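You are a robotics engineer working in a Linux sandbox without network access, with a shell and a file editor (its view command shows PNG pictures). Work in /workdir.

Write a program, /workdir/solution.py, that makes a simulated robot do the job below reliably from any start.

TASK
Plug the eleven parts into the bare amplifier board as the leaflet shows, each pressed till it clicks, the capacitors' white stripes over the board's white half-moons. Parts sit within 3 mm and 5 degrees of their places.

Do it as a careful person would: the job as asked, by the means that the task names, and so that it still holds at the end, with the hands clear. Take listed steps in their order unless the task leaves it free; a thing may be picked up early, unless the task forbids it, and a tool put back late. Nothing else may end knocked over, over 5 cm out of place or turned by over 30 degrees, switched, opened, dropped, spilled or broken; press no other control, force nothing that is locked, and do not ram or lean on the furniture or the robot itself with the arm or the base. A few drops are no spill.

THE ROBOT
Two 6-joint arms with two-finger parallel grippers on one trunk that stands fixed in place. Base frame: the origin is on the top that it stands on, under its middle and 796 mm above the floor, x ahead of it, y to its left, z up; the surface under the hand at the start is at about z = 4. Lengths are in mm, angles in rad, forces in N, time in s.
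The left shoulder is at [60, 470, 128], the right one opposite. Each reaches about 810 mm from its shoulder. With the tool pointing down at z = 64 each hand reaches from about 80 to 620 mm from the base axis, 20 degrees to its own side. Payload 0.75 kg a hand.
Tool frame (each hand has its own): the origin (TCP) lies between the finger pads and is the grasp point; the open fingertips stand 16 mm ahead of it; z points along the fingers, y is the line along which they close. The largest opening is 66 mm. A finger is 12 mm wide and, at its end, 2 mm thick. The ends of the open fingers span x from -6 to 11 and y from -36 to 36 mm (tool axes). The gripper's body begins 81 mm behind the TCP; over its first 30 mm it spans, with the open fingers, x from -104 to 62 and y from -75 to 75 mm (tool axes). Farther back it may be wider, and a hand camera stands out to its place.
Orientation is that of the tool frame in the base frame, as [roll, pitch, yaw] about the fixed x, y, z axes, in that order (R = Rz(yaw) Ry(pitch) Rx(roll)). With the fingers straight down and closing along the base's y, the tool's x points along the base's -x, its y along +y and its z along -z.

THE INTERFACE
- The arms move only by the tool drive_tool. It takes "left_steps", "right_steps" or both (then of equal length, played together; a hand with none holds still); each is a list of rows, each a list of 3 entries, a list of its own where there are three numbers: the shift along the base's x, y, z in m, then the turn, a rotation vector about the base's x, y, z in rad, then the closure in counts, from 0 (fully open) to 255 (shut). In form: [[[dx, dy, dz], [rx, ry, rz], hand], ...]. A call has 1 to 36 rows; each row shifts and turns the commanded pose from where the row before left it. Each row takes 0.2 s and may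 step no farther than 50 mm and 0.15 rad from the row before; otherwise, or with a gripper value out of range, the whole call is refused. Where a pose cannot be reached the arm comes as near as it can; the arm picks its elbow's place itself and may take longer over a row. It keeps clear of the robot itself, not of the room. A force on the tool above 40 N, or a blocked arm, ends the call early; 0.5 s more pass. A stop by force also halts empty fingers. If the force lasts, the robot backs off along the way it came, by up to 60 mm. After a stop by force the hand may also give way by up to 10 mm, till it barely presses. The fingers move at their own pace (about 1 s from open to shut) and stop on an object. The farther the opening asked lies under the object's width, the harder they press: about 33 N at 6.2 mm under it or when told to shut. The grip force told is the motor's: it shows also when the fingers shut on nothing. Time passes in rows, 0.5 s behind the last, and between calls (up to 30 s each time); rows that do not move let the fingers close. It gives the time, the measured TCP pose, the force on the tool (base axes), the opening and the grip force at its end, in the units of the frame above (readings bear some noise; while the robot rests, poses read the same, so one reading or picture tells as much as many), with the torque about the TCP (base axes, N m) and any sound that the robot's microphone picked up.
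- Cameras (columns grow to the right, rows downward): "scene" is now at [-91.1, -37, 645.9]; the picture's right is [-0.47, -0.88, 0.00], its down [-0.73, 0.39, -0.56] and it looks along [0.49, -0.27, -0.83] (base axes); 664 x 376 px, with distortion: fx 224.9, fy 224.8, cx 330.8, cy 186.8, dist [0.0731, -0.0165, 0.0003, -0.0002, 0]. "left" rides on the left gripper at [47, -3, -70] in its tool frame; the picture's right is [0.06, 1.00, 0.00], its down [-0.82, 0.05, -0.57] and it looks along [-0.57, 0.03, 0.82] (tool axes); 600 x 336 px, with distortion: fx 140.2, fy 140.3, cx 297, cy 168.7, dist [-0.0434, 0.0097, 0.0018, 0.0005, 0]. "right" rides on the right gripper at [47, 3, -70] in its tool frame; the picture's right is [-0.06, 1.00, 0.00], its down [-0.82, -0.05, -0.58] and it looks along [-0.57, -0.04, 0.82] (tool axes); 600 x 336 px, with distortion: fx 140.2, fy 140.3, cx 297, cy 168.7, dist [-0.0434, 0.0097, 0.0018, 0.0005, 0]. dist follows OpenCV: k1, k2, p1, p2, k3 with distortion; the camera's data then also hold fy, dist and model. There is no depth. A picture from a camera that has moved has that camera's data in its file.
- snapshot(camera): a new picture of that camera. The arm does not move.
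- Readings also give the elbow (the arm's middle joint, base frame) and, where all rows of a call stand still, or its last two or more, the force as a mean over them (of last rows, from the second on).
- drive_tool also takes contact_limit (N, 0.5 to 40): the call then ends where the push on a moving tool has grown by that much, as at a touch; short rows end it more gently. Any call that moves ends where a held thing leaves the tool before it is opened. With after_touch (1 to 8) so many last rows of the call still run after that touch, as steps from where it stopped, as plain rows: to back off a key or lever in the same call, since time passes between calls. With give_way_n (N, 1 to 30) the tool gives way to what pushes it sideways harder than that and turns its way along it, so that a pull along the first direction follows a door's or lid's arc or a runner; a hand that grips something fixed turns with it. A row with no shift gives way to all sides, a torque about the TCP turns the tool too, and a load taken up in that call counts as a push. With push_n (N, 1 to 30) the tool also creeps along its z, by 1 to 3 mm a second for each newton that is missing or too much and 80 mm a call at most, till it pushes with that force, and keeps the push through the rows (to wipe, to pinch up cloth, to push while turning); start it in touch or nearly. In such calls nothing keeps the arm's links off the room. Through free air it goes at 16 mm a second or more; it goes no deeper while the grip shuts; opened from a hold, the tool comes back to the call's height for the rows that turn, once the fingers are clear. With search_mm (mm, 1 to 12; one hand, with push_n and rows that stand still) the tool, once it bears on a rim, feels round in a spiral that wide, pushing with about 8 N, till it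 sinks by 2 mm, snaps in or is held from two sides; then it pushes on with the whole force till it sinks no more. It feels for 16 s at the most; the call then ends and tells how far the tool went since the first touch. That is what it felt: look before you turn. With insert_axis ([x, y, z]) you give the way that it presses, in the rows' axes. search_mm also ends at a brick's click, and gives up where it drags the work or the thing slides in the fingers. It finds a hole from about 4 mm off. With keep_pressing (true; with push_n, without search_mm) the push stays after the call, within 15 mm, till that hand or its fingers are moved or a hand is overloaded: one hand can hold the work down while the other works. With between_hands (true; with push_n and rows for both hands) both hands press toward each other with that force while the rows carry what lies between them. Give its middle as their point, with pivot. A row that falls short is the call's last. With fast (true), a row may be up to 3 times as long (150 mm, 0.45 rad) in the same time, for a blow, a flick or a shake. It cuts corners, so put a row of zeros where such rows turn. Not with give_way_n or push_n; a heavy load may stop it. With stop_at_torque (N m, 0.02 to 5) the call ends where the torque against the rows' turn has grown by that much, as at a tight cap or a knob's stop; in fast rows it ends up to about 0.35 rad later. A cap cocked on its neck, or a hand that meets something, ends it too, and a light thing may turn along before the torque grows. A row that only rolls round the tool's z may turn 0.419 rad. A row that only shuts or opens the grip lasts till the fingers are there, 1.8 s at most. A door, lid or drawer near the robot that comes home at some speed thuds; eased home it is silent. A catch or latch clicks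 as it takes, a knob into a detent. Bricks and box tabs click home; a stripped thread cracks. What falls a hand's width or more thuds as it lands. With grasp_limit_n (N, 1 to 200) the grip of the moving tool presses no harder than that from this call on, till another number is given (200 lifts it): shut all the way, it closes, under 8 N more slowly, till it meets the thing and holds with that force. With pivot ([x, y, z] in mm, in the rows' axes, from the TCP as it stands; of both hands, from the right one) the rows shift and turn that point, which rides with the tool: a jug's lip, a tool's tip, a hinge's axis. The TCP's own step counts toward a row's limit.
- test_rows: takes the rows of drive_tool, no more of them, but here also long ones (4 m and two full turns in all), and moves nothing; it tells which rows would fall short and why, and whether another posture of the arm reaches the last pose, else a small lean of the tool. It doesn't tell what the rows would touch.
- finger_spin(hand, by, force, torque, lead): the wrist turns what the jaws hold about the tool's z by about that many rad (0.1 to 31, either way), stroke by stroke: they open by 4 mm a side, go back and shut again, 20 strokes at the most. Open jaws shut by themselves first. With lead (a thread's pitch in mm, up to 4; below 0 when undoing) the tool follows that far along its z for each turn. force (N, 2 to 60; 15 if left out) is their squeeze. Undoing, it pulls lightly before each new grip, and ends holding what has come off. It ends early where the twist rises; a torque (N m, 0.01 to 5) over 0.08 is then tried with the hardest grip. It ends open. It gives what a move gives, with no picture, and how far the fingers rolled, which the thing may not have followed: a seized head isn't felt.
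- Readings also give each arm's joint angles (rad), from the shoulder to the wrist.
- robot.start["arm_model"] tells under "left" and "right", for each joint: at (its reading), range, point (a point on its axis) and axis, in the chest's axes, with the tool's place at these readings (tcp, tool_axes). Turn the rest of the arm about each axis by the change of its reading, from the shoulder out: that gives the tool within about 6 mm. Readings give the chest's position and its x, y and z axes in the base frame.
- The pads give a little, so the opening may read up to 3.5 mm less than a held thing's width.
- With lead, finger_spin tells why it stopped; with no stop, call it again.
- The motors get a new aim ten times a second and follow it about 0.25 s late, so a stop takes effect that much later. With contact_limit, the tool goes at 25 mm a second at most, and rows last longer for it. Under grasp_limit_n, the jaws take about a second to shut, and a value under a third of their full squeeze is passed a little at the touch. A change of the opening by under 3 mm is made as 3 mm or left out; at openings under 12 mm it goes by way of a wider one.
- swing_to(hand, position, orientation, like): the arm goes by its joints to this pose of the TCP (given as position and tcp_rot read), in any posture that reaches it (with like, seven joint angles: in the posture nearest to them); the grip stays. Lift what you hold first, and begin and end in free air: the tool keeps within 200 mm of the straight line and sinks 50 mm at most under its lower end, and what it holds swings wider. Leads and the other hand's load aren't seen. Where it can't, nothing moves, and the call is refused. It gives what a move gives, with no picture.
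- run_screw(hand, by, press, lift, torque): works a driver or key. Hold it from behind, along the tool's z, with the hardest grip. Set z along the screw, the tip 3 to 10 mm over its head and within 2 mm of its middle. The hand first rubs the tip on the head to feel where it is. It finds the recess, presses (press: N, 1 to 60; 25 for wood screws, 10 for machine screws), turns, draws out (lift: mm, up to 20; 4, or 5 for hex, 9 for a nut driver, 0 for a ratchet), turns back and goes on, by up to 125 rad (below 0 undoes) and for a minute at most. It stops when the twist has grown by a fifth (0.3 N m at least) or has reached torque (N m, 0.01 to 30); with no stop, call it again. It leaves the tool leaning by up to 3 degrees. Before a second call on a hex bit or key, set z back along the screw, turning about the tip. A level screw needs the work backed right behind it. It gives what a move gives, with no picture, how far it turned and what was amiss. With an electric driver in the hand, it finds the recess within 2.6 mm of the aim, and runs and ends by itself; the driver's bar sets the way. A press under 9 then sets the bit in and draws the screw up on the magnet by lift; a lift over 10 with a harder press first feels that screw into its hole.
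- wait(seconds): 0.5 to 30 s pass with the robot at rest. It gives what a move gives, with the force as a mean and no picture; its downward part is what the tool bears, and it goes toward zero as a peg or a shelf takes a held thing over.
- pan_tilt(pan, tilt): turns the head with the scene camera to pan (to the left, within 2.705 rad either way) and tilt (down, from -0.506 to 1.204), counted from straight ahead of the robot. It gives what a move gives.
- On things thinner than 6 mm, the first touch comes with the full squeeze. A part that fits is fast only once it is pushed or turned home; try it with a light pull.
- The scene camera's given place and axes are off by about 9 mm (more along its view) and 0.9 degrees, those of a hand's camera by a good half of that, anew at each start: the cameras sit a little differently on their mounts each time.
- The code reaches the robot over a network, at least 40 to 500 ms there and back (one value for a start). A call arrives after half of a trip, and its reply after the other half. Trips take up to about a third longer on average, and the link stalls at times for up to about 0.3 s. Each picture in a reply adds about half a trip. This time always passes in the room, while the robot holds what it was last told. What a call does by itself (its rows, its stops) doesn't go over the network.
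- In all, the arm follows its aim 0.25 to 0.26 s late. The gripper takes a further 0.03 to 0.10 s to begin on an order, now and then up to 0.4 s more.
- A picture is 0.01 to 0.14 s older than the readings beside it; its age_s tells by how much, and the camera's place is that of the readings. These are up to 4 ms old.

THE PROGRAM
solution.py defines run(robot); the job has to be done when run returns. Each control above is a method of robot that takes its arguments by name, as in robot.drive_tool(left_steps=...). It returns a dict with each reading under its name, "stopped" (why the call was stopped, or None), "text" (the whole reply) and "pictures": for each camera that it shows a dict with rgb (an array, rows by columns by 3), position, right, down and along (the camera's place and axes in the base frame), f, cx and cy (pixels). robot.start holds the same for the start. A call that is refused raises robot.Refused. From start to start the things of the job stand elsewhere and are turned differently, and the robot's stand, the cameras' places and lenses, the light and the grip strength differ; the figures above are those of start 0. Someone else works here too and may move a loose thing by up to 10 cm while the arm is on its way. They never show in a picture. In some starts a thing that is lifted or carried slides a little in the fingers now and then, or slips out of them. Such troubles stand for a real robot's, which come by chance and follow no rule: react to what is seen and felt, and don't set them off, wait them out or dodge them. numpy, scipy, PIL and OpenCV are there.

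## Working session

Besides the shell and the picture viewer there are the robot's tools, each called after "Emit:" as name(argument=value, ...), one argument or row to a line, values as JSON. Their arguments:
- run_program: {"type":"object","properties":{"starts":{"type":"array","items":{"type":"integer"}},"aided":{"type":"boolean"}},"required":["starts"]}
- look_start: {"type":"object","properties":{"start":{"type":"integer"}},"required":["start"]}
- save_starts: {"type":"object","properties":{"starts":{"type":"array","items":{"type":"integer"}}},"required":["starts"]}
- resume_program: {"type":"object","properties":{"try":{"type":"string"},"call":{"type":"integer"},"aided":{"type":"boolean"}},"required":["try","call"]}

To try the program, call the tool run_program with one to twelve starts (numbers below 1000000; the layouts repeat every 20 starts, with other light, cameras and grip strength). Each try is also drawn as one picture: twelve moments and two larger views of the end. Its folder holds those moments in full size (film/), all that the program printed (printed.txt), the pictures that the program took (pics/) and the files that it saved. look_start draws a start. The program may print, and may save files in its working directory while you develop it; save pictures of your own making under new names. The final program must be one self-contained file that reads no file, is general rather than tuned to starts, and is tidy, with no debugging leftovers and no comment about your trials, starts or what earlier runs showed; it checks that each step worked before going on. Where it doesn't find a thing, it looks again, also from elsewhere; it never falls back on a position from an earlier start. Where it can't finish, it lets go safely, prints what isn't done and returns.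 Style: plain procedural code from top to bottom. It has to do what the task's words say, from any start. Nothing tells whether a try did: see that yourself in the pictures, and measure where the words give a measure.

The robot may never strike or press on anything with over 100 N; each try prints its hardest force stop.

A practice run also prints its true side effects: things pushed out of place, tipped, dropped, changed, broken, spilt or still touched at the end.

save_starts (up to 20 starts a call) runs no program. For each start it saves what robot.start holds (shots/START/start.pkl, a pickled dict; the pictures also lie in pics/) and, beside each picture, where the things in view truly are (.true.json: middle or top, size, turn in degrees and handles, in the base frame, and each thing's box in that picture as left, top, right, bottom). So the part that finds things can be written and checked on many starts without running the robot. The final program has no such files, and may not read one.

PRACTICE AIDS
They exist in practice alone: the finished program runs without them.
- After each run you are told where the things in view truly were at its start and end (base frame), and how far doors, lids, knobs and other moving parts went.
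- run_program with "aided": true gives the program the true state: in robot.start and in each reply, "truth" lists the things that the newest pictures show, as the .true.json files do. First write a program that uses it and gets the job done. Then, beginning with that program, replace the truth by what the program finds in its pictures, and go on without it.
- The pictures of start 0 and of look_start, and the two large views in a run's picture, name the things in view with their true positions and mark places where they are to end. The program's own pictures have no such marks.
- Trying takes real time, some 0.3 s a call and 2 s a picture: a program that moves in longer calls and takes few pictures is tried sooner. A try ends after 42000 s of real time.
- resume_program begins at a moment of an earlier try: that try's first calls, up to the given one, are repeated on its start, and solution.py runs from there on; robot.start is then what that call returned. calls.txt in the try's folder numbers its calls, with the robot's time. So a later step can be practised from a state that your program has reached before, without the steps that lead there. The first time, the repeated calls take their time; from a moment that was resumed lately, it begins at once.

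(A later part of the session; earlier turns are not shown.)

```bash
cd /workdir; cat src/30_see.py
```

```text
# ---------------------------------------------------------------- cameras

CAMERA_MOUNTS = {'left': pose((47.5, -3.1, -70.7), (-0.4899, -0.4615, 1.4593)),
                 'right': pose((47.5, 2.5, -69.2), (-0.4687, -0.4981, 1.5741))}
MOUNT_ERRORS = np.array([3.5, 3.5, 6, 0.008, 0.008, 0.008])


def project(view, points, camera=None):
    """The pixels (column, row) at which a view shows points."""
    camera = view['camera'] if camera is None else camera
    local = (points - camera[:3, 3]) @ camera[:3, :3]
    depth = np.maximum(local[..., 2], 1e-3)
    x, y = local[..., 0] / depth, local[..., 1] / depth
    k1, k2, p1, p2, k3 = view['dist']
    r2 = np.minimum(x * x + y * y, 9 if view['hand'] else 3.5)
    scale = 1 + r2 * (k1 + r2 * (k2 + r2 * k3))
    return np.stack([view['f'] * (x * scale + 2 * p1 * x * y + p2 * (r2 + 2 * x * x)) + view['cx'],
                     view['fy'] * (y * scale + p1 * (r2 + 2 * y * y) + 2 * p2 * x * y) + view['cy']], -1)


def pixel_rays(view):
    """The direction that each pixel of a hand's camera looks in, in the camera's axes."""
    arm = ARM[view['hand']]
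    if 'rays' not in arm:
        rows, columns = np.indices(view['rgb'].shape[:2])
        lens = np.array([[view['f'], 0, view['cx']], [0, view['fy'], view['cy']], [0, 0, 1]])
        flat = cv2.undistortPointsIter(np.stack([columns, rows], -1).reshape(-1, 1, 2).astype(float), lens,
                                       np.array(view['dist']), None, None, (cv2.TERM_CRITERIA_COUNT, 40, 0))
        arm['rays'] = np.dstack([flat.reshape(*rows.shape, 2), np.ones(rows.shape)]).astype(np.float32)
    return arm['rays']


def cover(view, points, camera=None):
    """The pixels that a convex thing covers."""
    camera = view['camera'] if camera is None else camera
    mask = np.zeros(view['rgb'].shape[:2], np.uint8)
    local = apply(inverse(camera), points)
    if local[:, 2].min() > 3:
        ring = points[cv2.convexHull((local[:, :2] / local[:, 2:]).astype(np.float32), returnPoints=False)[:, 0]]
        outline = np.concatenate([np.linspace(a, b, 8) for a, b in zip(ring, np.roll(ring, -1, 0))])
        cv2.fillPoly(mask, [np.round(np.clip(project(view, outline, camera), -2000, 2000) * 8).astype(np.int32)], 1, shift=3)
    return mask > 0


def grown(mask, pixels):
    return cv2.dilate(mask.astype(np.uint8), cv2.getStructuringElement(cv2.MORPH_ELLIPSE, (2 * pixels + 1,) * 2)) > 0


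def unhidden(view):
    """The pixels of a hand's picture that its own gripper leaves free."""
    hidden = pixel_rays(view)[..., 1] > 1.05
    hidden[[0, -1]] = hidden[:, [0, -1]] = True
    for side in (1, -1):
        sections = [finger_section(section, view['opening'], side) for section in FINGER]
        for near, far in zip(sections, sections[1:]):
            hidden = hidden | cover(view, np.r_[near, far], ARM[view['hand']]['eye'])
        tip = project(view, sections[1][0], ARM[view['hand']]['eye']).astype(int)
        hidden[tip[1]:, slice(tip[0] + 25, None) if side > 0 else slice(0, max(tip[0] - 25, 0))] = True
    return ~grown(hidden, 2)


def place_view(view):
    """Works out where a hand's picture was taken from, by the present calibration."""
    view['tool'] = tool_pose(view['hand'], view['joints'])
    view['camera'] = view['tool'] @ ARM[view['hand']]['eye']
    view['free'] = unhidden(view)
    hue = ARM[view['hand']]['tint']
    view['white'] = hue * np.percentile((view['rgb'][view['free']][::7] / hue).min(1), 85).astype(np.float32)
    return view


def tint(views):
    """The colour cast of a camera, from the brightest pale things in its pictures."""
    casts = []
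    for view in views:
        pixels = view['rgb'][view['free'] & (view['rgb'].max(2) < 253)][::7]
        white = np.median(pixels[pixels.min(1) >= np.percentile(pixels.min(1), 75)], 0)
        casts.append(white / white[1])
    return np.median(casts, 0).astype(np.float32)


def look(name):
    """Takes a picture with a hand's camera or the scene camera."""
    picture = listen(WORLD['robot'].snapshot(camera=name))['pictures'][name]
    view = {key: picture[key] for key in ('rgb', 'f', 'fy', 'cx', 'cy', 'dist')}
    if name in HANDS:
        return place_view(dict(view, hand=name, joints=ARM[name]['joints'].copy(), opening=ARM[name]['opening']))
    axes = Rotation.from_matrix(np.c_[picture['right'], picture['down'], picture['along']])
    return dict(view, hand=None, camera=pose(picture['position'], axes.as_rotvec()),
                free=np.ones(picture['rgb'].shape[:2], bool))


def sample(view, points, image=None):
    """The colours at a grid of points, and which of these points the view shows."""
    pixels = project(view, points).astype(np.float32)
    colours = cv2.remap(view['rgb'] if image is None else image, pixels[..., 0], pixels[..., 1], cv2.INTER_LINEAR)
    shown = cv2.remap(view['free'].astype(np.uint8), pixels[..., 0], pixels[..., 1], cv2.INTER_NEAREST) > 0
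    return colours.astype(np.float32), shown


def plane(frame, xs, ys):
    """A grid of points in the x-y plane of a frame."""
    return apply(frame, corners(xs, ys, [0])).reshape(len(xs), len(ys), 3)


def aimed(hand, point, distance, attitude, drop):
    """The tool's pose with this attitude whose camera has a point so many degrees below the fingertips."""
    sight = apply(attitude @ ARM[hand]['eye'] @ turn('x', drop), [0, 0, distance]) - attitude[:3, 3]
    result = attitude.copy()
    result[:3, 3] = point - sight
    return result


# ---------------------------------------------------------------- where each camera sits on its hand

FINGER_EDGES = (((-22, 5.8, -40), (-2.2, 0.3, 13.8), 20), ((0.5, 0.1, 16), (6.3, 0.1, 16), 5),
                ((8.6, 2.9, 14.2), (14.9, 15.9, -16.4), 14))


def find_edges(image, pixels, normals, reach):
    """Moves pixels along their normals onto the step from dark to bright; tells where the step is clean."""
    offsets = np.arange(-reach - 4, reach + 4.01, 0.25)
    probes = pixels[:, None] + normals[:, None] * offsets[:, None]
    levels = map_coordinates(image, [probes[..., 1], probes[..., 0]], order=1, mode='nearest')
    steepest = ((levels[:, 8:] - levels[:, :-8]) * (levels[:, :-8] < 110))[:, 12:-12].argmax(1) + 16
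    steps = np.take_along_axis(levels, steepest[:, None] + np.arange(-12, 13), 1)
    dark, bright = steps[:, :3].mean(1), steps[:, -3:].mean(1)
    found = offsets[steepest] + 3.125 - (steps - dark[:, None]).sum(1) / np.maximum(bright - dark, 1) / 4
    return pixels + normals * found[:, None], (bright - dark > 60) & (np.diff(steps).min(1) > -2.5)


def calibrate_eye(hand, views):
    """Finds the camera's pose on the hand from the outline of the fingers; tells whether they were seen well."""
    values = np.zeros(6)
    points = np.concatenate([np.linspace(a, b, count) for a, b, count in FINGER_EDGES])
    along = np.concatenate([np.tile(np.subtract(b, a), (count, 1)) for a, b, count in FINGER_EDGES])

    def eye(unknowns):
        return CAMERA_MOUNTS[hand] @ nudge(unknowns * MOUNT_ERRORS)

    def residuals(unknowns):
        return np.concatenate([((project(view, edge, eye(unknowns)) - pixels) * normals).sum(1) / 0.15
                               for view, edge, pixels, normals in found] + [unknowns])

    for reach in (24, 16, 8, 4, 2):
        found = []
        for view, side in itertools.product(views, (1, -1)):
            edge = (points + [0, view['opening'] / 2, 0]) * [1, side, 1]
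            pixels = project(view, edge, eye(values))
            tangents = project(view, edge + along * [1, side, 1] * 1e-3, eye(values)) - pixels
            normals = side * tangents[:, ::-1] * [1, -1] / np.linalg.norm(tangents, axis=1)[:, None]
            pixels, clean = find_edges(view['rgb'].max(2).astype(np.float32), pixels, normals, reach)
            found.append((view, edge[clean], pixels[clean], normals[clean]))
        values = fit(residuals, values, 6)
    ARM[hand]['eye'] = eye(values)
    return np.sum(np.abs(residuals(values)) < 2.5) > 70


# ---------------------------------------------------------------- the board

# The board's frame lies in the middle of its top, with x toward the leaflet and y to the left.
BOARD_TOP = 25.0
BOARD_SIZE = (55, 84)
# Kind of part, the middle of its place, the distance of its two holes, and the printed outline's size along x and y.
SITES = (('terminal', -36, -20, 15, 14.7, 26.8), ('terminal', -36, -64, 15, 14.7, 26.8),
         ('relay', -36, 62, 13, 18.2, 21.7), ('relay', -36, 22, 13, 18.2, 21.7),
         ('film capacitor', 0, 10, 17.5, 14.7, 26), ('choke', 0, 58, 8, 19.7, 19.7),
         ('blue capacitor', 0, -46, 7, 19.8, 19.8),
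         ('cooler', 36, -66, 11, 24.9, 19.8), ('transformer', 36, 58, 20, 27, 33),
         ('tall capacitor', 36, 10, 10, 24.8, 24.8), ('tall capacitor', 36, -28, 10, 24.8, 24.8))
STRIPED = ('blue capacitor', 'tall capacitor')
PRINT_CELL = 0.2


def board_print():
    """How white each spot of the board is, from -60 to 60 in x and from -90 to 90 in y."""
    xs, ys = np.meshgrid(np.arange(-60, 60.01, PRINT_CELL), np.arange(-90, 90.01, PRINT_CELL), indexing='ij')
    white = np.zeros(xs.shape)

    def inside(distance):
        return np.clip(0.5 - distance / PRINT_CELL, 0, 1)

    for kind, x, y, spacing, depth, width in SITES:
        dx, dy = xs - x, ys - y
        rim = np.hypot(dx, dy) - width / 2 if depth == width else np.maximum(abs(dx) - depth / 2, abs(dy) - width / 2)
        white = np.maximum(white, inside(abs(rim) - 0.35))
        if kind in STRIPED:
            white = np.maximum(white, inside(np.maximum(rim, dy)))
        for radius, level in ((2.9, 0.6), (1.6, -0.15)):
            white += (level - white) * inside(np.hypot(dx, abs(dy) - spacing / 2) - radius)
    return cv2.GaussianBlur(white.astype(np.float32), (0, 0), 1.2)


BOARD_PRINT = board_print()


def greenness(colours):
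    red, green, blue = np.moveaxis(colours, -1, 0)
    return np.clip((green - np.maximum(red, 0.85 * blue)) / (green + 10) * 8 - 1, -1, 1)


def spot_board(view, guess, reach, angles, scales, step):
    """The board's pose near a guess, from its green face; also the picture's scale and the match, up to 1."""
    xs, ys = np.arange(-reach - 70, reach + 70.1, step), np.arange(-reach - 100, reach + 100.1, step)
    colours, shown = sample(view, plane(guess, xs, ys))
    seen = (greenness(colours) * shown).astype(np.float32)
    white = cv2.GaussianBlur(BOARD_PRINT, (0, 0), step / PRINT_CELL / 2)
    best = -1e9, guess, 1.0
    for angle, scale in itertools.product(angles, scales):
        grid = plane(turn('z', -angle), np.arange(-70, 70.1, step), np.arange(-100, 100.1, step)) / scale
        face = 1 - 3 * map_coordinates(white, [(grid[..., 0] + 60) / PRINT_CELL, (grid[..., 1] + 90) / PRINT_CELL], order=1)
        beyond = np.maximum(abs(grid[..., 0]) - BOARD_SIZE[0], abs(grid[..., 1]) - BOARD_SIZE[1])
        model = np.where(beyond < 0, np.maximum(face, -1), -1.0 * (beyond < 10)).astype(np.float32)
        scores = cv2.matchTemplate(seen, model, cv2.TM_CCORR) / np.sqrt(np.abs(model).sum() * 23000 / step**2)
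        _, score, _, (column, row) = cv2.minMaxLoc(scores)
        if score > best[0]:
            best = score, guess @ shift(row * step - reach, column * step - reach) @ turn('z', angle), scale
    return best[1], best[2], best[0]


def align_board(view, camera, usable, blurs):
    """Refines a camera's pose in the board's frame on the print. Gives the pose and its information, or None."""
    smooth = cv2.GaussianBlur(view['rgb'].astype(np.float32), (0, 0), 1.0)
    plain = ((smooth[..., 1] > 1.25 * smooth[..., 0]) | (smooth.min(2) > 90)).astype(np.uint8)
    usable = usable & ~grown(cv2.morphologyEx(plain, cv2.MORPH_CLOSE, np.ones((7, 7), np.uint8)) == 0, 2)
    left, top, width, height = cv2.boundingRect((cover(view, corners((-70, 70), (-100, 100), [0]), camera) & usable).astype(np.uint8))
    if width * height < 900:
        return None
    window = np.s_[top:top + height, left:left + width]
    rays, usable, red = pixel_rays(view)[window], usable[window], view['rgb'][window][..., 0].astype(np.float32)
    for blur in blurs:
        directions = rays @ camera[:3, :3].T.astype(np.float32)
        hits = (camera[:3, 3] - directions * camera[2, 3] / np.minimum(directions[..., 2:], -1e-3)).astype(np.float32)
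        mask = usable & (abs(hits[..., 0]) < BOARD_SIZE[0] - 2) & (abs(hits[..., 1]) < BOARD_SIZE[1] - 2)
        if mask.sum() < 600:
            return None
        fine = cv2.resize((hits[..., :2] + np.float32([60, 90])) / np.float32(PRINT_CELL), None, fx=3, fy=3)
        model = cv2.remap(BOARD_PRINT, fine[..., 1], fine[..., 0], cv2.INTER_LINEAR)
        model, image = cv2.GaussianBlur(cv2.resize(model, (width, height), interpolation=cv2.INTER_AREA), (0, 0), 0.8), red
        if blur:
            share = cv2.GaussianBlur(mask.astype(np.float32), (0, 0), blur) + 1e-6
            model, image = (cv2.GaussianBlur(layer * mask, (0, 0), blur) / share for layer in (model, red))
        points, slope = hits[mask].astype(float), np.stack(np.gradient(model)[::-1], -1)[mask]
        pixels = project(view, points, camera)
        terms = [model[mask], np.ones(len(points)), points[:, 0] / 50, points[:, 1] / 80]
        for step in np.diag([0.1] * 3 + [1e-3] * 3):
            terms.append(((pixels - project(view, points, camera @ nudge(step))) * slope).sum(1) / step.max())
        terms, weights = np.array(terms), np.ones(len(points))
        for _ in range(3):
            normal = (terms * weights) @ terms.T + np.diag([1e-6] * 4 + [1e-4] * 3 + [1] * 3)
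            solution = np.linalg.solve(normal, (terms * weights) @ image[mask])
            misfit = image[mask] - solution @ terms
            weights = 1 / (1 + (misfit / (4 * np.median(abs(misfit)) + 3)) ** 2)
        camera = camera @ nudge(solution[4:] / max(solution[0], 60))
    if np.corrcoef(model[mask], image[mask])[0, 1] < 0.75:
        return None
    spread = np.linalg.inv(normal)[4:, 4:] * (3.5 * misfit.std() / solution[0]) ** 2
    return camera, spread


def board_in_view(view, reach):
    """The camera's pose in the board's frame and its covariance, or None; the board is within reach of where expected."""
    usable = view['free'] & ~parts_mask(view)
    camera = inverse(WORLD['board']) @ view['camera']
    if reach > 4:
        found, scale, _ = spot_board(view, WORLD['board'], reach, (-8, -4, 0, 4, 8), (0.9, 0.95, 1, 1.05, 1.1), 2.0)
        camera = inverse(found) @ view['camera']
        camera[:3, 3] /= scale
    return align_board(view, camera, usable, (4, 3, 2, 2, 1.5, 1, 0.5, 0, 0) if reach > 4 else (2, 1, 0.5, 0, 0))


# ---------------------------------------------------------------- calibrating the arms on the board

# Yaw, pitch and roll of the hands, from straight down, for the pictures of the board.
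CALIBRATION_ATTITUDES = {'right': ((0, -10, 0), (-10, -5, 28), (-40, 8, 0), (-85, -5, -10), (10, -30, -15), (50, 0, 0),
                                   (95, -30, 0), (150, 0, -25)),
                         'left': ((-50, -35, 0), (-10, -10, -30), (25, -5, -35), (-85, -35, 0), (-130, -15, 30),
                                  (-170, 0, 35))}
BOARD_ERRORS = np.array([15, 15, 1.5, 0.04])


def attitude(yaw, pitch=0.0, roll=0.0):
    return turn('z', yaw) @ turn('y', pitch) @ turn('x', roll) @ DOWN


def solve_arms(sightings, rough):
    """Fits the board's pose and both arms' errors to the pictures of the board."""
    def board(unknowns):
        x, y, z, yaw = unknowns[:4] * BOARD_ERRORS
        return rough @ pose((x, y, z), (0, 0, yaw))

    def errors(unknowns, hand):
        return unknowns[4:].reshape(2, -1)[HANDS.index(hand)] * ARM_ERRORS

    def residuals(unknowns):
        misfits = [unknowns]
        for view, camera, whiten in sightings:
            hand = view['hand']
            expected = tool_pose(hand, view['joints'], errors(unknowns, hand)) @ ARM[hand]['eye']
            misfits.append(whiten @ twist(inverse(board(unknowns) @ camera) @ expected))
        return np.concatenate(misfits)

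    values = fit(residuals, np.zeros(4 + 2 * len(ARM_ERRORS)), 4)
    WORLD['board'] = WORLD['bench'] = board(values)
    for hand in HANDS:
        ARM[hand]['errors'] = errors(values, hand)
    return residuals(values)


def standpoint(hand, point, attitude_, nearest, drop, room=25.0):
    """The nearest pose with this attitude from which a hand sees a point, or None."""
    heights, points = widened(height_map(), 10), hand_points(hand)
    for distance in np.arange(nearest, nearest + 260, 15):
        goal = aimed(hand, point, distance, attitude_, drop)
        if reachable(joints_for(hand, goal), 0.05) and headroom(heights, goal, points) > room:
            return goal
    return None


def calibrate_hand(hand, sightings, rough):
    """Calibrates one camera on its fingers and one arm on the board. Gives the pictures, or None."""
    views = []
    for x, y in ((190, 130), (160, 60), (170, 220)):
        if travel(hand, shift(x, y * SIDE[hand], 140) @ attitude(0, 35)):
            for opening in (26, WIDEST):
                set_opening(hand, opening)
                views.append(look(hand))
            if calibrate_eye(hand, views[-2:]):
                break
    else:
        return None
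    count = 0
    for angles in CALIBRATION_ATTITUDES[hand]:
        goal = standpoint(hand, WORLD['board'][:3, 3], attitude(*angles), 150 if count else 220, 28)
        if goal is None or not travel(hand, goal):
            continue
        views.append(look(hand))
        found = board_in_view(views[-1], 24 if count else 60)
        if found is not None:
            whiten = np.linalg.cholesky(np.linalg.inv(found[1] + np.diag([0.15] * 3 + [0.0008] * 3) ** 2)).T
            sightings.append((views[-1], found[0], whiten))
            solve_arms(sightings, rough)
            count += 1
    return views if count >= 3 else None


def find_board():
    """The board's rough pose from the scene camera, or None."""
    for pan, tilt in ((-0.2, 0.95), (0.3, 0.9), (-0.7, 0.9)):
        read(WORLD['robot'].pan_tilt(pan=pan, tilt=tilt))
        view = look('scene')
        found, _, score = spot_board(view, shift(360, 0, BOARD_TOP), 330, range(-30, 31, 3), [1.0], 3.0)
        if score > 0.5:
            return found
    return None
```

```bash
cd /workdir; cat src/40_shapes.py
```

```text
# ---------------------------------------------------------------- the shapes of the parts

# Colour against white paper, and the least and most light that a face of it may catch.
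MATERIALS = {'green': ((0.29, 0.67, 0.33), 0.38, 1.4), 'orange': ((0.99, 0.52, 0.22), 0.4, 1.35),
             'red': ((0.76, 0.25, 0.25), 0.38, 1.45), 'blue': ((0.22, 0.34, 0.68), 0.38, 1.35),
             'yellow': ((0.97, 0.79, 0.18), 0.35, 1.35), 'copper': ((0.6, 0.28, 0.07), 0.5, 1.5),
             'black': ((0.22, 0.21, 0.2), 0.3, 1.5), 'white': ((1.0, 0.98, 0.94), 0.48, 1.35),
             'metal': ((0.85, 0.85, 0.78), 0.42, 1.6), 'pink': ((1.0, 0.7, 0.75), 0.35, 1.35)}
PIN_LENGTH = 6.0


def prism(material, outline, bottom, top):
    """An upright convex solid: its corners, and its faces as rows of outward normal and distance."""
    outline = np.array(outline, float)
    edges = np.roll(outline, -1, 0) - outline
    normals = edges[:, ::-1] * [1, -1] / np.linalg.norm(edges, axis=1)[:, None]
    sides = np.c_[normals, np.zeros(len(outline)), (normals * outline).sum(1)]
    return {'material': material, 'faces': np.r_[sides, [[0, 0, 1, top], [0, 0, -1, -bottom]]],
            'corners': np.array([(x, y, z) for x, y in outline for z in (bottom, top)])}


def block(material, depth, width, bottom, top, x=0.0, y=0.0):
    return prism(material, np.array([(1, 1), (-1, 1), (-1, -1), (1, -1)]) * (depth / 2, width / 2) + (x, y), bottom, top)


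def arc(radius, degrees):
    return radius * np.c_[np.cos(np.radians(degrees)), np.sin(np.radians(degrees))]


def rod(material, diameter, bottom, top, y=0.0, sides=16):
    return prism(material, arc(diameter / 2 * (1 + 3.3 / sides**2), np.arange(sides) * 360 / sides) + (0, y), bottom, top)


def can(material, diameter, height):
    stripe = np.r_[[(0, 0)], arc(diameter / 2 + 0.5, np.linspace(-147, -33, 8))]
    return [rod(material, diameter, 0, height), prism('white', stripe, 3.4, height + 0.1),
            rod('metal', diameter * 0.67, height - 1, height + 0.2, sides=12)]


def shape(kind, size, key, solids):
    """A part's frame lies in the middle of its underside, with the pins along y, as on the board."""
    spacing = next(site[3] for site in SITES if site[0] == kind)
    pins = [rod('metal', 1.8, -PIN_LENGTH, 0, y, 5) for y in (-spacing / 2, spacing / 2)]
    points = np.concatenate([solid['corners'] for solid in solids])
    body = points[ConvexHull(points).vertices]
    tips = np.array([(0, y, -PIN_LENGTH) for y in (-spacing / 2, spacing / 2)])
    return {'kind': kind, 'size': np.array(size, float), 'key': key, 'solids': solids + pins, 'body': body, 'tips': tips,
            'hull': np.r_[body, tips], 'middle': np.array([0, 0, size[2] / 2]), 'round': size[0] == size[1],
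            'turns': (0,) if kind in STRIPED + ('terminal',) else (0, 180)}


SHAPES = {part['kind']: part for part in (
    shape('terminal', (12, 24, 16), 'green',
          [block('green', 12, 24, 0, 16)] + [block('black', 1, 5.8, 3.2, 7.5, -5.6, y) for y in (-6, 6)]
          + [rod('metal', 7.2, 15, 17, y, 8) for y in (-6, 6)]),
    shape('relay', (15.5, 19, 18), 'orange', [block('orange', 15.5, 19, 0, 18.1), block('white', 8.5, 12.5, 17, 18.3)]),
    shape('film capacitor', (12, 23, 19), 'red', [block('red', 12, 23, 0, 19)]),
    shape('choke', (16, 16, 19), 'copper',
          [rod('black', 15.6, 0, 2.6), rod('copper', 15, 2.6, 15.6), rod('black', 15.6, 15.6, 19)]),
    shape('blue capacitor', (13, 13, 22), 'blue', can('blue', 13.1, 21.7)),
    shape('tall capacitor', (18, 18, 31), 'black', can('black', 17.7, 31)),
    shape('cooler', (22, 17, 28), 'metal', [block('black', 20.4, 16, 0, 27), block('white', 20.4, 3.4, 0, 28)]
          + [block('white', 1.6, 17, 0, 28, x) for x in np.linspace(-10.2, 10.2, 6)]),
    shape('transformer', (24, 30, 24), 'yellow',
          [block('black', 24.3, 27.5, 0, 4), block('black', 12.6, 29.6, 1, 23.4), block('yellow', 8.7, 30, 7.6, 23.6),
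           block('yellow', 24, 20, 3, 21.4)]))}

# A stand's frame lies in the middle of its top. Its two slots run along y.
SLOTS = (-30, 30)
STAND_SIZE = (58, 75)
STANDS = {colour: {'middle': np.zeros(3), 'hull': corners((-58, 58), (-75, 75), (-12, 0)),
                   'solids': [block(colour, depth, 150, -12, 0, x) for depth, x in ((26, -45), (56, 0), (26, 45))]
                   + [block('black', 4, 150, -12, -0.1, x) for x in SLOTS]} for colour in ('pink', 'white')}
HOLDER = {'hull': corners((-61, 61), (-96, 96), (-21, 0)), 'solids': [block('black', 122, 192, -21, 0)]}


# ---------------------------------------------------------------- matching shapes to pictures

def patch(view, point, radius, others=()):
    """A small, undistorted and white-balanced picture round a point, with the nearness of the other things in it."""
    sight = apply(inverse(view['camera']), point)
    distance = np.linalg.norm(sight)
    if sight[2] < 0.35 * distance or distance < radius + 15:
        return None
    axis = np.cross((0, 0, 1), sight / distance)
    camera = view['camera'] @ pose(turn=axis / np.sinc(np.arccos(sight[2] / distance) / np.pi)) @ turn('z', 20)
    pitch = max(sight[2] / distance / view['f'], radius / distance / 60)
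    half = int(radius / np.sqrt(distance**2 - radius**2) / pitch) + 6
    steps = np.arange(-half, half + 1) * pitch
    colours, shown = sample(view, plane(camera @ shift(z=1), steps, steps).swapaxes(0, 1))
    piece = {'camera': camera, 'pitch': pitch, 'colours': colours / view['white'], 'shown': shown,
             'steps': ((np.arange(4 * half + 2) - 2 * half - 0.5) * pitch / 2).astype(np.float32)}
    piece['others'] = np.zeros((4 * half + 2,) * 2, np.float32)
    for other in others:
        np.maximum(piece['others'], cast(piece, other['shape'], other['pose'])[0], out=piece['others'])
    return piece


def cast(piece, form, placed):
    """Draws a shape at twice a patch's resolution: the inverse depth, and the number of the face seen (0 for none)."""
    steps, local = piece['steps'], inverse(piece['camera']) @ placed
    nearness, labels = np.zeros((len(steps),) * 2, np.float32), np.zeros((len(steps),) * 2, np.intp)
    first = 1
    for solid in form['solids']:
        numbers = first + np.arange(len(solid['faces']))
        first += len(numbers)
        points = apply(local, solid['corners'])
        flat = points[:, :2] / np.maximum(points[:, 2:], 1e-3)
        (left, top), (right, bottom) = np.searchsorted(steps, [flat.min(0), flat.max(0)])
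        if left == right or top == bottom:
            continue
        normals = solid['faces'][:, :3] @ local[:3, :3].T
        distances = solid['faces'][:, 3] + normals @ local[:3, 3]
        a, b, c = (normals / distances[:, None]).astype(np.float32).T[:, :, None, None]
        planes = a * steps[left:right] + (b * steps[top:bottom, None] + c)
        front = planes[distances < 0]
        if len(front):
            near, window = front.min(0), np.s_[top:bottom, left:right]
            hit = (near > planes[distances > 0].max(0)) & (near > nearness[window])
            nearness[window][hit] = near[hit]
            labels[window][hit] = numbers[distances < 0][front[:, hit].argmin(0)]
    return nearness, labels


def palette(form):
    """The colour and the limits of light for each face number of a shape."""
    if 'palette' not in form:
        rows = [MATERIALS[solid['material']] for solid in form['solids'] for _ in solid['faces']]
        form['palette'] = [np.array(column, np.float32) for column in zip(MATERIALS['black'], *rows)]
    return form['palette']


def compare(piece, form, placed, blur=0.0):
    """How well a placed shape explains a patch: its gain over the bare background, the misfit and the pixels covered.

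    Also gives the normal equations for a small move of the shape (about its middle) and a shift of the picture.
    """
    def soften(image, width=np.hypot(0.8, blur)):
        return cv2.GaussianBlur(image, (0, 0), width)

    def shrink(image):
        return soften(cv2.resize(image, piece['shown'].shape, interpolation=cv2.INTER_AREA))

    nearness, labels = cast(piece, form, placed)
    solid = (labels > 0).astype(np.float32)
    covered = shrink(solid)
    hidden = (piece['others'] * 0.99 > nearness) & (labels > 0)
    usable = piece['shown'] & (shrink(hidden.astype(np.float32)) < 0.1) & (covered > 0.01)
    if usable.sum() < 20:
        return np.zeros(3), np.zeros((9, 9))
    seen = soften(piece['colours'], blur) if blur else piece['colours']
    outside = ((covered < 0.03) & piece['shown']).astype(np.float32)
    spread = sum(soften(np.dstack([seen * outside[..., None], outside]), width) * weight
                 for width, weight in ((1.2, 1), (3.5, 0.01)))
    behind = (spread[..., :3] + 1e-6 * seen[outside > 0].sum(0) / (outside.sum() + 1)) / (spread[..., 3:] + 1e-6)
    base, dimmest, brightest = palette(form)
    counted = np.where(usable.repeat(2, 0).repeat(2, 1), labels, 0).ravel()
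    counts = np.bincount(counted, minlength=len(base))[:, None]
    colours, misfit = np.zeros(base.shape, np.float32), seen
    for _ in range(3):
        fine = misfit.repeat(2, 0).repeat(2, 1).reshape(-1, 3)
        colours += np.stack([np.bincount(counted, channel, len(base)) for channel in fine.T], 1) / np.maximum(counts, 1)
        lit = base * np.clip((colours * base).sum(1) / (base * base).sum(1), dimmest, brightest)[:, None]
        allowed = 0.05 + 0.08 * lit.max(1)
        colours = lit + (colours - lit) / np.maximum(1, np.linalg.norm(colours - lit, axis=1) / allowed)[:, None]
        colours[0] = 0
        front = shrink(colours[labels])
        misfit = seen - front - (1 - covered[..., None]) * behind
    errors = (misfit[usable] ** 2).sum(1) / 0.1**2
    gain = np.log1p(((seen - behind)[usable] ** 2).sum(1) / 0.1**2) - np.log1p(errors)
    verdict = np.array([gain.sum(), np.log1p(errors) @ covered[usable], covered[usable].sum()])
    down, across = ((np.gradient(front, axis=axis) - np.gradient(covered, axis=axis)[..., None] * behind)[usable]
                    for axis in (0, 1))
    rows, columns = (np.argwhere(usable).T - len(usable) // 2) * piece['pitch']
    depths = covered[usable] / shrink(nearness)[usable]
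    rays = np.c_[columns, rows, np.ones(len(rows))]
    slopes = np.stack([across, down, -across * columns[:, None] - down * rows[:, None]], -1) @ piece['camera'][:3, :3].T
    slopes /= -(depths * piece['pitch'])[:, None, None]
    levers = apply(piece['camera'], rays * depths[:, None]) - apply(placed, form['middle'])
    terms = np.concatenate([slopes, np.cross(levers[:, None], slopes), -across[..., None], -down[..., None],
                            misfit[usable][..., None]], -1) / np.sqrt(1 + errors)[:, None, None] / (0.2 * (1 + blur))
    piece['model'] = front + (1 - covered[..., None]) * behind
    return verdict, terms.reshape(-1, 9).T @ terms.reshape(-1, 9)


def match(pieces, form, prior, spreads, blurs, start=None, slack=0.6):
    """Fits a shape's pose to patches, near a prior with these spreads (mm and rad, along the axes of the frame).

    Each picture may be off by some pixels of slack. Gives the pose, and the sums of what compare() tells.
    """
    placed = prior if start is None else start
    cameras = [piece['camera'] for piece in pieces]
    pieces, offsets = [dict(piece) for piece in pieces], np.zeros((len(pieces), 2))
    weights = 1 / np.r_[spreads, [slack] * offsets.size] ** 2
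    for blur in blurs:
        middle = apply(placed, form['middle'])
        strayed = np.r_[middle - apply(prior, form['middle']), twist(placed @ inverse(prior))[3:], offsets.ravel()]
        normal, pull, verdict = np.diag(weights), -weights * strayed, np.zeros(3)
        for k, piece in enumerate(pieces):
            numbers, equations = compare(piece, form, placed, blur)
            unknowns = np.r_[0:6, 6 + 2 * k, 7 + 2 * k]
            normal[np.ix_(unknowns, unknowns)] += equations[:8, :8]
            pull[unknowns] += equations[:8, 8]
            verdict += numbers
        step = np.linalg.solve(normal, pull) * 1.2
        placed = shift(*middle) @ nudge(step) @ shift(*-middle) @ placed
        offsets += step[6:].reshape(-1, 2)
        for piece, camera, (across, down) in zip(pieces, cameras, offsets):
            piece['camera'] = camera @ pose(turn=np.array([down, -across, 0]) * piece['pitch'])
    return placed, verdict
```

```bash
cd /workdir; cat src/50_find.py
```

```text
# ---------------------------------------------------------------- finding the stands and the parts

# In the bench's frame, which is where the board lies at first.
TABLE_TOP = -25.6
MAT_TOP = -21.6
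MAT_FRONT = -72.0
STAND_TOP = -9.6


def fixtures():
    return [{'shape': HOLDER, 'pose': WORLD['board']}] + WORLD['stands']


def resting_parts(but=None):
    return [part for part in WORLD['parts'] if part['pose'] is not None and part is not but]


def middle_of(part):
    return apply(part['pose'], part['shape']['middle'])


def floor_under(points):
    """The height of the table, the mat, the stands or the board under points."""
    level = WORLD['bench'][2, 3] + np.where(apply(inverse(WORLD['bench']), points)[..., 0] > MAT_FRONT, MAT_TOP, TABLE_TOP)
    for fixture in fixtures():
        inside = np.all(abs(apply(inverse(fixture['pose']), points)[..., :2]) < fixture['shape']['hull'].max(0)[:2], -1)
        level = np.where(inside, fixture['pose'][2, 3], level)
    return level


def parts_mask(view):
    """The pixels that the known parts cover."""
    mask = np.zeros(view['free'].shape, bool)
    for part in WORLD['parts']:
        placed = view['tool'] @ part['in hand'] if part is ARM[view['hand']]['held'] else part['pose']
        if placed is not None:
            mask |= cover(view, apply(placed, part['shape']['hull']))
    return grown(mask, 3)


def layers(views, points, images):
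    """The images' values at a grid of points, for each view that looks down on them; NaN where it does not."""
    stack = []
    for view, image in zip(views, images):
        values, shown = sample(view, points, image)
        sight = points - view['camera'][:3, 3]
        distance = np.linalg.norm(sight, axis=-1)
        shown &= (-sight[..., 2] > 0.5 * distance) & (distance < 380) & (sight @ view['camera'][:3, 2] > 0)
        values[~shown] = np.nan
        stack.append(values)
    return np.array(stack)


def typical(stack, share=0.5):
    """The value that this share of the views stays under; zero where there is none."""
    ranks = np.round(np.maximum(np.isfinite(stack).sum(0) - 1, 0) * share).astype(int)
    return np.nan_to_num(np.take_along_axis(np.sort(stack, 0), ranks[None], 0)[0])


def mosaic(views, points):
    return typical(layers(views, points, [view['rgb'] / view['white'] for view in views]))


def patches(views, point, radius, count, others):
    """Patches from the views that show a point best, from as different sides as may be."""
    offers = []
    for view in views:
        column, row = np.round(project(view, point)).astype(int)
        sight = view['camera'][:3, 3] - point
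        distance = np.linalg.norm(sight)
        if 0 <= row < view['free'].shape[0] and 0 <= column < view['free'].shape[1] and view['free'][row, column] \
                and sight[2] > 0.4 * distance:
            offers.append([distance, sight / distance, view])
    pieces = []
    while offers and len(pieces) < count:
        _, direction, view = offers.pop(int(np.argmin([offer[0] for offer in offers])))
        piece = patch(view, point, radius, others)
        if piece is not None and piece['shown'].mean() > 0.5:
            pieces.append(piece)
            for offer in offers:
                offer[0] *= 1 + 0.5 * np.exp(-np.sum((offer[1] - direction) ** 2) / 0.15)
    return pieces


def find_stand(views, colour, guess, reach):
    """The pose of a stand near a guess, or None."""
    seen = mosaic(views, plane(guess, np.arange(-reach - 70, reach + 71, 2), np.arange(-reach - 90, reach + 91, 2)))
    best = 0.3, None
    for angle in range(-20, 21, 2):
        x, y, _ = abs(plane(turn('z', -angle), np.arange(-70, 71, 2), np.arange(-90, 91, 2))).transpose(2, 0, 1)
        top = np.array(MATERIALS[colour][0]) * np.clip(abs(x - SLOTS[1]) / 4, 0.4, 0.9)[..., None]
        model = np.where(((x < STAND_SIZE[0]) & (y < STAND_SIZE[1]))[..., None], top, (0.68, 0.66, 0.62))
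        weights = ((x < STAND_SIZE[0] + 6) & (y < STAND_SIZE[1] + 8)).astype(np.float32)
        scores = cv2.matchTemplate(seen, model.astype(np.float32), cv2.TM_CCOEFF_NORMED, mask=weights)
        _, score, _, (column, row) = cv2.minMaxLoc(np.nan_to_num(scores, posinf=0))
        if score > best[0]:
            best = score, guess @ shift(2 * row - reach, 2 * column - reach) @ turn('z', angle)
    if best[1] is None:
        return None
    pieces = patches(views, best[1][:3, 3], 100, 4, fixtures()[:1])
    return match(pieces, STANDS[colour], best[1], (4, 4, 0.1, 1e-4, 1e-4, 0.05), (2, 1, 0.5, 0, 0))[0]


def unlikeness(colours, material):
    """The squared distance of colours from a material's, in units of what is usual."""
    base, dimmest, brightest = MATERIALS[material]
    base = np.float32(base)
    lit = np.clip(colours @ base / (base @ base), dimmest, brightest)
    return ((colours - lit[..., None] * base) ** 2).sum(-1) / (0.05 + 0.1 * lit * base.max()) ** 2


def likeness(view, material):
    """How much each pixel looks like a material. The cooler's metal is known by the ripple of its fins."""
    colours = view['rgb'] / view['white']
    if material != 'metal':
        return np.exp(-unlikeness(colours, material))
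    grey = colours.max(2)
    ripple = cv2.morphologyEx(grey, cv2.MORPH_CLOSE, np.ones((3, 3), np.uint8)) - grey
    return cv2.blur(np.minimum(ripple * 10, 1), (3, 3)) * (grey - colours.min(2) < 0.15)


def peaks(votes, least):
    """The local maxima of a map, best first."""
    found = np.argwhere((votes == cv2.dilate(votes, np.ones((9, 9), np.uint8))) & (votes > least))
    return sorted(map(tuple, found), key=lambda peak: -votes[peak])


def coloured_spots(views, form):
    """The spots on the bench that look most like a kind of part."""
    points = plane(WORLD['bench'], np.arange(-220, 92, 2.0), np.arange(-340, 341, 2.0))
    points[..., 2] = floor_under(points)
    images = [likeness(view, form['key']) * ~parts_mask(view) for view in views]
    votes = np.max([typical(layers(views, points + (0, 0, height), images), 0.5) for height in (6, 13)], 0)
    votes = cv2.GaussianBlur(votes, (0, 0), form['size'].mean() / 5)
    xx, yy, xy = (cv2.Sobel(votes, -1, dx, dy) for dx, dy in ((2, 0), (0, 2), (1, 1)))
    roundness = (-(xx + yy) - np.hypot(xx - yy, 2 * xy)) * form['size'].mean() ** 2 / 100
    return [points[peak] for peak in peaks(roundness, 0.03)]


def blocked_spots(views):
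    """The spots where something stands over a slot."""
    spots = []
    for stand, x in itertools.product(WORLD['stands'], SLOTS):
        points = plane(stand['pose'], x + np.array([-5, 0, 5]), np.arange(-68, 69, 2.0))
        levels = layers(views, points, [view['rgb'].max(2) for view in views])
        depths = typical(1 - levels[:, 1] / np.maximum(levels[:, [0, 2]].min(1), 1), 0.8)
        hidden = cv2.GaussianBlur(1 - depths[None] / np.percentile(depths, 80), (0, 0), 3)
        spots += [points[1, peak[1]] for peak in peaks(hidden, 0.4)]
    return spots


def lying_attitudes(form):
    """The ways in which a part can lie on a flat top."""
    rolls = (0, 90) if len(form['turns']) > 1 else (0, 90, 180, 270)
    return [turn('y', 90) @ turn('z', roll) for roll in rolls] + [turn('y', 180)]


def laid(form, attitude_, point):
    """The pose of a part that rests in an attitude with its middle over a point."""
    placed = shift(*point) @ attitude_ @ shift(*-form['middle'])
    return shift(z=floor_under(np.array(point, float)) - apply(placed, form['body'])[:, 2].min()) @ placed


def upright(placed):
    return placed[2, 2] > 0.95


def spreads_at(form, placed):
    """How far a resting part may be from its expected pose."""
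    if upright(placed):
        return 3, 5, 0.5, 0.005, 0.005, 0.02 if form['kind'] == 'choke' else 0.1
    return 6, 6, 2, 0.1, 0.1, 0.3


def sweep(pieces, form, placed, shifts):
    """The best of these shifts of a placed shape, by how its colours stand out in the patches, and that score."""
    names = ['none'] + [solid['material'] for solid in form['solids'] for _ in solid['faces']]
    total, middle = 0, apply(placed, form['middle'])
    for piece in pieces:
        if 'gains' not in piece:
            size = len(piece['shown']) // 3 * 2 + 1
            plain = cv2.medianBlur(np.clip(piece['colours'] * 180, 0, 255).astype(np.uint8), size) / np.float32(180)
            oddness = np.log1p(((piece['colours'] - plain) ** 2).sum(2) / 0.12**2)
            usable = piece['shown'] & (piece['others'][::2, ::2] < 1 / np.linalg.norm(middle - piece['camera'][:3, 3]))
            piece['gains'] = {name: (np.minimum(oddness, 2) - np.log1p(unlikeness(piece['colours'], name)) * 1.3) * usable
                              for name in set(names[1:])}
        labels = cast(piece, form, placed)[1][::2, ::2]
        scores = sum(cv2.filter2D(gains, -1, (np.array(names) == name)[labels].astype(np.float32),
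                                  borderType=cv2.BORDER_CONSTANT) for name, gains in piece['gains'].items())
        local = apply(inverse(piece['camera']), np.r_[[middle], middle + shifts])
        flat = local[:, 1::-1] / local[:, 2:] / piece['pitch']
        total += map_coordinates(scores, (flat[1:] - flat[0]).T + len(scores) // 2, order=1) / max((labels > 0).sum(), 1)
    return shift(*shifts[np.argmax(total)]) @ placed, total.max() / len(pieces)


def guesses(views, form, point, others, reach=18):
    """The rough poses that a part near a point may have, each with its score, best first."""
    point = np.r_[point[:2], floor_under(point)]
    pieces = patches(views, point + (0, 0, 9), np.linalg.norm(form['size']) / 2 + reach, 3, others)
    if not pieces:
        return []
    steps = np.arange(-reach, reach + 1, 1.5)
    spots = point + corners(steps, steps, [0])
    spots[:, 2] = floor_under(spots)
    found = [sweep(pieces, form, laid(form, turn('z', yaw) @ attitude_, point), spots - point)
             for attitude_ in lying_attitudes(form) for yaw in range(0, 360, 20)]
    for stand, x, angle in itertools.product(WORLD['stands'], SLOTS, (0,) if len(form['turns']) > 1 else (0, 180)):
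        local = apply(inverse(stand['pose']), point)
        if abs(local[0] - x) < reach and abs(local[1]) < STAND_SIZE[1] + 10:
            placed, score = sweep(pieces, form, stand['pose'] @ shift(x, local[1]) @ turn('z', angle),
                                  corners((-1.5, 0, 1.5), steps, [0]) @ stand['pose'][:3, :3].T)
            found.append((placed, score + 0.1))
    return sorted(found, key=lambda entry: -entry[1])


def recognise(views, form, rough, others):
    """Fits a part from rough poses. Gives each fit with its verdict, best first."""
    middle = apply(rough[0], form['middle'])
    pieces = patches(views, middle, np.linalg.norm(form['size']) / 2 + 8, 5, others)
    tries = [(guess, guess, None) for guess in rough]
    for count, blurs in ((20, (1, 0.5)), (7, (0.5, 0, 0, 0))):
        tries = [(guess, *match(pieces, form, guess, spreads_at(form, guess), blurs, placed))
                 for guess, placed, _ in tries[:count]]
        tries.sort(key=lambda entry: -entry[2][0] * (1.05 if upright(entry[0]) else 1))
    return [entry[1:] for entry in tries]


def merit(form, placed, verdict):
    """How convincing a fit is; a true one comes to about one or more."""
    x, y, _ = apply(inverse(WORLD['bench']) @ placed, form['middle'])
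    gain, misfit = verdict[:2] / max(verdict[2], 100)
    unusual = x < -170 or x > 82 or abs(y) > 280
    return (gain - max(0, misfit - 0.6) - 0.4 * unusual) / (1.0 if form['kind'] == 'cooler' else 2.3)


def difference(form, first, second):
    """How far apart two poses of a part are, in mm and in rad, allowing for its symmetry."""
    distance = np.linalg.norm(apply(first, form['middle']) - apply(second, form['middle']))
    return distance, min(np.linalg.norm(twist(inverse(first) @ second @ turn('z', angle))[3:]) for angle in form['turns'])


def adopt(part, fits):
    """Takes the best fit as a part's pose, and notes whether the other ways round fit clearly worse."""
    form, (placed, verdict) = part['shape'], fits[0]
    rivals = [other[0] for rival, other in fits if difference(form, placed, rival)[1] > 0.6
              and upright(rival) >= upright(placed)]
    part.update(pose=placed, merit=merit(form, placed, verdict), sure=max(rivals, default=0) < 0.97 * verdict[0])


def search(views):
    """Finds, in these pictures, the parts whose place is not known."""
    for part in WORLD['parts']:
        if part['pose'] is not None:
            continue
        form, others = part['shape'], fixtures() + resting_parts()
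        spots = coloured_spots(views, form)[:14 if form['key'] == 'black' else 4]
        spots = (blocked_spots(views) if form['key'] in ('black', 'metal') else []) + spots
        taken = [middle_of(other) for other in resting_parts()] + part['not at']
        best = 0.75, None
        for spot in spots:
            if any(np.hypot(*(spot - place)[:2]) < 11 for place in taken):
                continue
            rough = guesses(views, form, spot, others)
            if not rough or rough[0][1] < 0.1:
                continue
            fits = recognise(views, form, [placed for placed, _ in rough], others)
            middle = apply(fits[0][0], form['middle'])
            if all(np.hypot(*(middle - place)[:2]) > 11 for place in taken) and merit(form, *fits[0]) > best[0]:
                best = merit(form, *fits[0]), fits
                if best[0] > 1.12:
                    break
        if best[1] is not None:
            adopt(part, best[1])


# ---------------------------------------------------------------- what else is on the bench

LEAFLET_FOOT = 82.0
LEAFLET_LEAN = 20.0


def find_leaflet(views):
    """The frame of the leaflet's foot: that of the leaning plane on which the pictures agree best."""
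    greys = [view['rgb'].mean(2).astype(np.float32) for view in views]
    best = 0.3, WORLD['bench'] @ shift(LEAFLET_FOOT - 10, 0, MAT_TOP)
    for offset, yaw in itertools.product(range(-24, 25, 2), range(-4, 5, 2)):
        foot = WORLD['bench'] @ shift(LEAFLET_FOOT + offset, 70, MAT_TOP) @ turn('z', yaw)
        stack = layers(views, plane(foot @ turn('y', LEAFLET_LEAN - 90), np.arange(8, 130, 3), np.arange(-190, 190, 3)), greys)
        details = np.array([layer - cv2.GaussianBlur(layer, (7, 7), 2.5) for layer in stack])
        known = np.isfinite(details)
        details = np.where(known, details, 0)
        agreement = (details.sum(0) ** 2 - (details**2).sum(0)).sum() / ((known.sum(0) - 1) * (details**2).sum(0) + 1e-9).sum()
        if agreement > best[0]:
            best = agreement, foot
    return best[1]


def map_points():
    return plane(shift(*MAP_ORIGIN), np.arange(MAP_SHAPE[0]) * CELL, np.arange(MAP_SHAPE[1]) * CELL)


def bench_map(views):
    """The heights of the bench and of what lies about on it. Without pictures, all of it counts as crowded."""
    points = map_points()
    heights = points[..., 2] = floor_under(points)
    x, y, _ = np.moveaxis(apply(inverse(WORLD['bench']), points), -1, 0)
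    clutter = np.full(MAP_SHAPE, 55.0)
    if views:
        views = [dict(view, free=view['free'] & ~parts_mask(view)) for view in views]
        seen = mosaic(views, points + (0, 0, 3))
        odd = (np.ptp(seen, axis=2) > 0.17) | (seen.max(2) < 0.4)
        odd &= ~grown(heights > WORLD['bench'][2, 3] + MAT_TOP + 1, 6)
        for part in resting_parts():
            odd &= np.hypot(*np.moveaxis(points - middle_of(part), -1, 0)[:2]) > np.linalg.norm(part['shape']['size']) / 2
        thin, wide = (grown(~grown(~odd, pixels), pixels + spare) for pixels, spare in ((1, 1), (7, 6)))
        _, labels, boxes, _ = cv2.connectedComponentsWithStats(thin.astype(np.uint8))
        thin &= (boxes[:, 2:4].max(1) * CELL > 27)[labels]
        clutter = np.where(wide | (x > 90) | (abs(y) > 345), 55, np.where(thin, np.where(abs(y) > 290, 45, 16), 0))
    slope = apply(inverse(WORLD['leaflet']), points)[..., 0] / np.tan(np.radians(LEAFLET_LEAN))
    return np.maximum(np.maximum(heights, clutter), np.minimum(slope + 4, 300) * (abs(y - 70) < 240)).astype(np.float32)


def height_map(but=None):
    """The heights of the bench, the stands, the board and the parts at rest."""
    heights = WORLD['heights'].copy()
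    for thing in fixtures() + resting_parts(but):
        raise_map(heights, apply(thing['pose'], thing['shape']['hull']))
    return heights


# ---------------------------------------------------------------- looking round

# Where each hand looks, in the bench's frame, and its yaw and pitch.
SURVEY = {'right': ((-100, -60, 30, -10), (-110, -220, -30, 0), (-20, -150, 0, -25), (10, -240, -80, 0), (0, -170, 70, -20)),
          'left': ((-120, 120, -60, -15), (-130, 230, 10, 10), (-80, 170, 60, -10), (-20, 250, 0, -20),
                   (-10, 130, -20, -25), (30, 130, -80, -20), (40, 210, -90, 0), (-70, 200, -130, 0))}


def call_up(hand):
    """Makes room for a hand by parking the other one."""
    other = HANDS[1 - HANDS.index(hand)]
    if tool_pose(other)[1, 3] * SIDE[other] < 330 or tool_pose(other)[2, 3] < 200:
        park(other)


def survey(hand, twisted=0.0):
    """Takes pictures all over a hand's half of the bench, with the hand turned by so many degrees more."""
    call_up(hand)
    views = []
    for x, y, yaw, pitch in SURVEY[hand]:
        goal = standpoint(hand, apply(WORLD['bench'], (x, y, STAND_TOP)), attitude(yaw + twisted, pitch), 150, 22)
        if goal is not None and travel(hand, goal):
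            views.append(look(hand))
    return views


def nearer_hand(point):
    return 'left' if point[1] > max(WORLD['bench'][1, 3] + 100, -70) else 'right'


def look_from(hand, point, direction):
    """Takes a close picture of a point from about this direction, or gives None."""
    options = list(itertools.product(range(-180, 180, 30), (-35, -15, 5, 30), (12, 30), (110, 125, 145, 175, 220)))
    goals = np.array([aimed(hand, point, distance, attitude(yaw, pitch), drop) for yaw, pitch, drop, distance in options])
    joints = joints_for(hand, goals)
    distances = np.array(options)[:, 3]
    sights = ((goals @ ARM[hand]['eye'])[:, :3, 3] - point) / distances[:, None]
    costs = np.linalg.norm(sights - direction / np.linalg.norm(direction), axis=1) + distances / 150 \
        + 0.05 * abs(joints - ARM[hand]['joints']).max(1)
    good = reachable(joints, 0.08) & (headroom(widened(height_map(), 10), goals, hand_points(hand)) > 16)
    call_up(hand)
    for index in [index for index in np.argsort(costs) if good[index]][:4]:
        if travel(hand, goals[index]):
            return look(hand)
    return None


def inspect(part):
    """Looks at a part from close by till it is plain how it rests. Where it is not there, its pose becomes None."""
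    form, views, point = part['shape'], [], middle_of(part)
    hand = nearer_hand(point)
    telling = part['pose'][:3, 0 if abs(part['pose'][2, 2]) > 0.7 else 2] * (1, 1, 0)
    aside = np.cross(telling, (0, 0, 1))
    for direction in (telling, -telling, aside, -aside):
        view = look_from(hand, point, direction + (0, 0, 1.3))
        views += [view] if view else []
        if len(views) < 2:
            continue
        others = fixtures() + resting_parts(part)
        rough = [placed for placed, _ in guesses(views, form, point, others, 12)]
        if rough:
            adopt(part, recognise(views, form, rough, others))
            if part['sure'] and part['merit'] > 1:
                break
    if len(views) >= 2 and part['merit'] < 0.75:
        part['pose'] = None
    return views


def refit(part, views, slack=0.05):
    """Corrects a resting part's pose from pictures; tells whether it is still there."""
    form, placed = part['shape'], part['pose']
    pieces = patches(views, middle_of(part), np.linalg.norm(form['size']) / 2 + 8, 3, fixtures() + resting_parts(part))
    spreads = spreads_at(form, placed) if upright(placed) else (3, 3, 0.5, 0.02, 0.02, 0.08)
    fitted, verdict = match(pieces, form, placed, spreads, (2, 1, 0.5, 0, 0), slack=slack)
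    if merit(form, fitted, verdict) < 0.6:
        return False
    part['pose'] = fitted
    return True


def move_fixture(old, new, parts):
    for part in parts:
        part['pose'] = new @ inverse(old) @ part['pose']
    return new


def track_board(view, reach):
    """Corrects the pose of the board, and of the parts in it, from a picture; tells whether it was seen."""
    found = board_in_view(view, reach)
    if found is None:
        return False
    whiten = np.linalg.cholesky(np.linalg.inv(found[1] + np.diag([0.05] * 3 + [0.0005] * 3) ** 2)).T
    level = shift(z=WORLD['bench'][2, 3] - WORLD['board'][2, 3]) @ WORLD['board']

    def board(unknowns):
        return level @ pose(unknowns[:3] * (reach, reach, 0.7), unknowns[3:] * (0.002, 0.002, reach / 200))

    def residuals(unknowns):
        return np.r_[whiten @ twist(inverse(board(unknowns) @ found[0]) @ view['camera']), unknowns]

    values = fit(residuals, np.zeros(6), 6) * (1, 1, 1, 0, 0, 1)
    inside = [part for part in resting_parts() if part['site'] is not None]
    WORLD['board'] = move_fixture(WORLD['board'], board(values), inside)
    return True


def locate_board(hand):
    """Looks for the board from well above; tells whether it was found."""
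    call_up(hand)
    for angles in CALIBRATION_ATTITUDES[hand][:4]:
        goal = standpoint(hand, WORLD['board'][:3, 3], attitude(*angles), 220, 28, 45)
        if goal is not None and travel(hand, goal) and track_board(look(hand), 110):
            return True
    return False


def track_stand(stand, view, point):
    """Corrects the pose of a stand from a close picture of a point on it; tells whether it was seen there."""
    others = resting_parts() + [{'shape': part['shape'], 'pose': view['tool'] @ part['in hand']}
                                for part in [ARM[view['hand']]['held']] if part is not None]
    pieces = patches([view], point, 45, 1, others)
    fitted, verdict = match(pieces, stand['shape'], stand['pose'], (3, 2, 0.3, 1e-4, 1e-4, 0.02), (2, 1, 0.5, 0, 0), slack=0.05)
    stand['pose'] = fitted
    return verdict[1] < verdict[2]


def take_stock(views):
    """Finds the leaflet, the stands and the loose parts in pictures of the whole bench."""
    WORLD['leaflet'] = find_leaflet(views)
    WORLD['stands'] = []
    for colour, y in (('pink', 200), ('white', -200)):
        placed = find_stand(views, colour, WORLD['bench'] @ shift(0, y, STAND_TOP), 120)
        if placed is not None:
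            WORLD['stands'].append({'shape': STANDS[colour], 'pose': placed})
    for part in resting_parts():
        if part['site'] is None and not refit(part, views, 0.6):
            part['pose'] = None
    search(views)
    WORLD['heights'] = bench_map(views)


def look_round(twisted):
    """Goes over the whole bench again."""
    WORLD['heights'] = bench_map([])
    locate_board('right')
    take_stock(survey('right', twisted) + survey('left', twisted))
```

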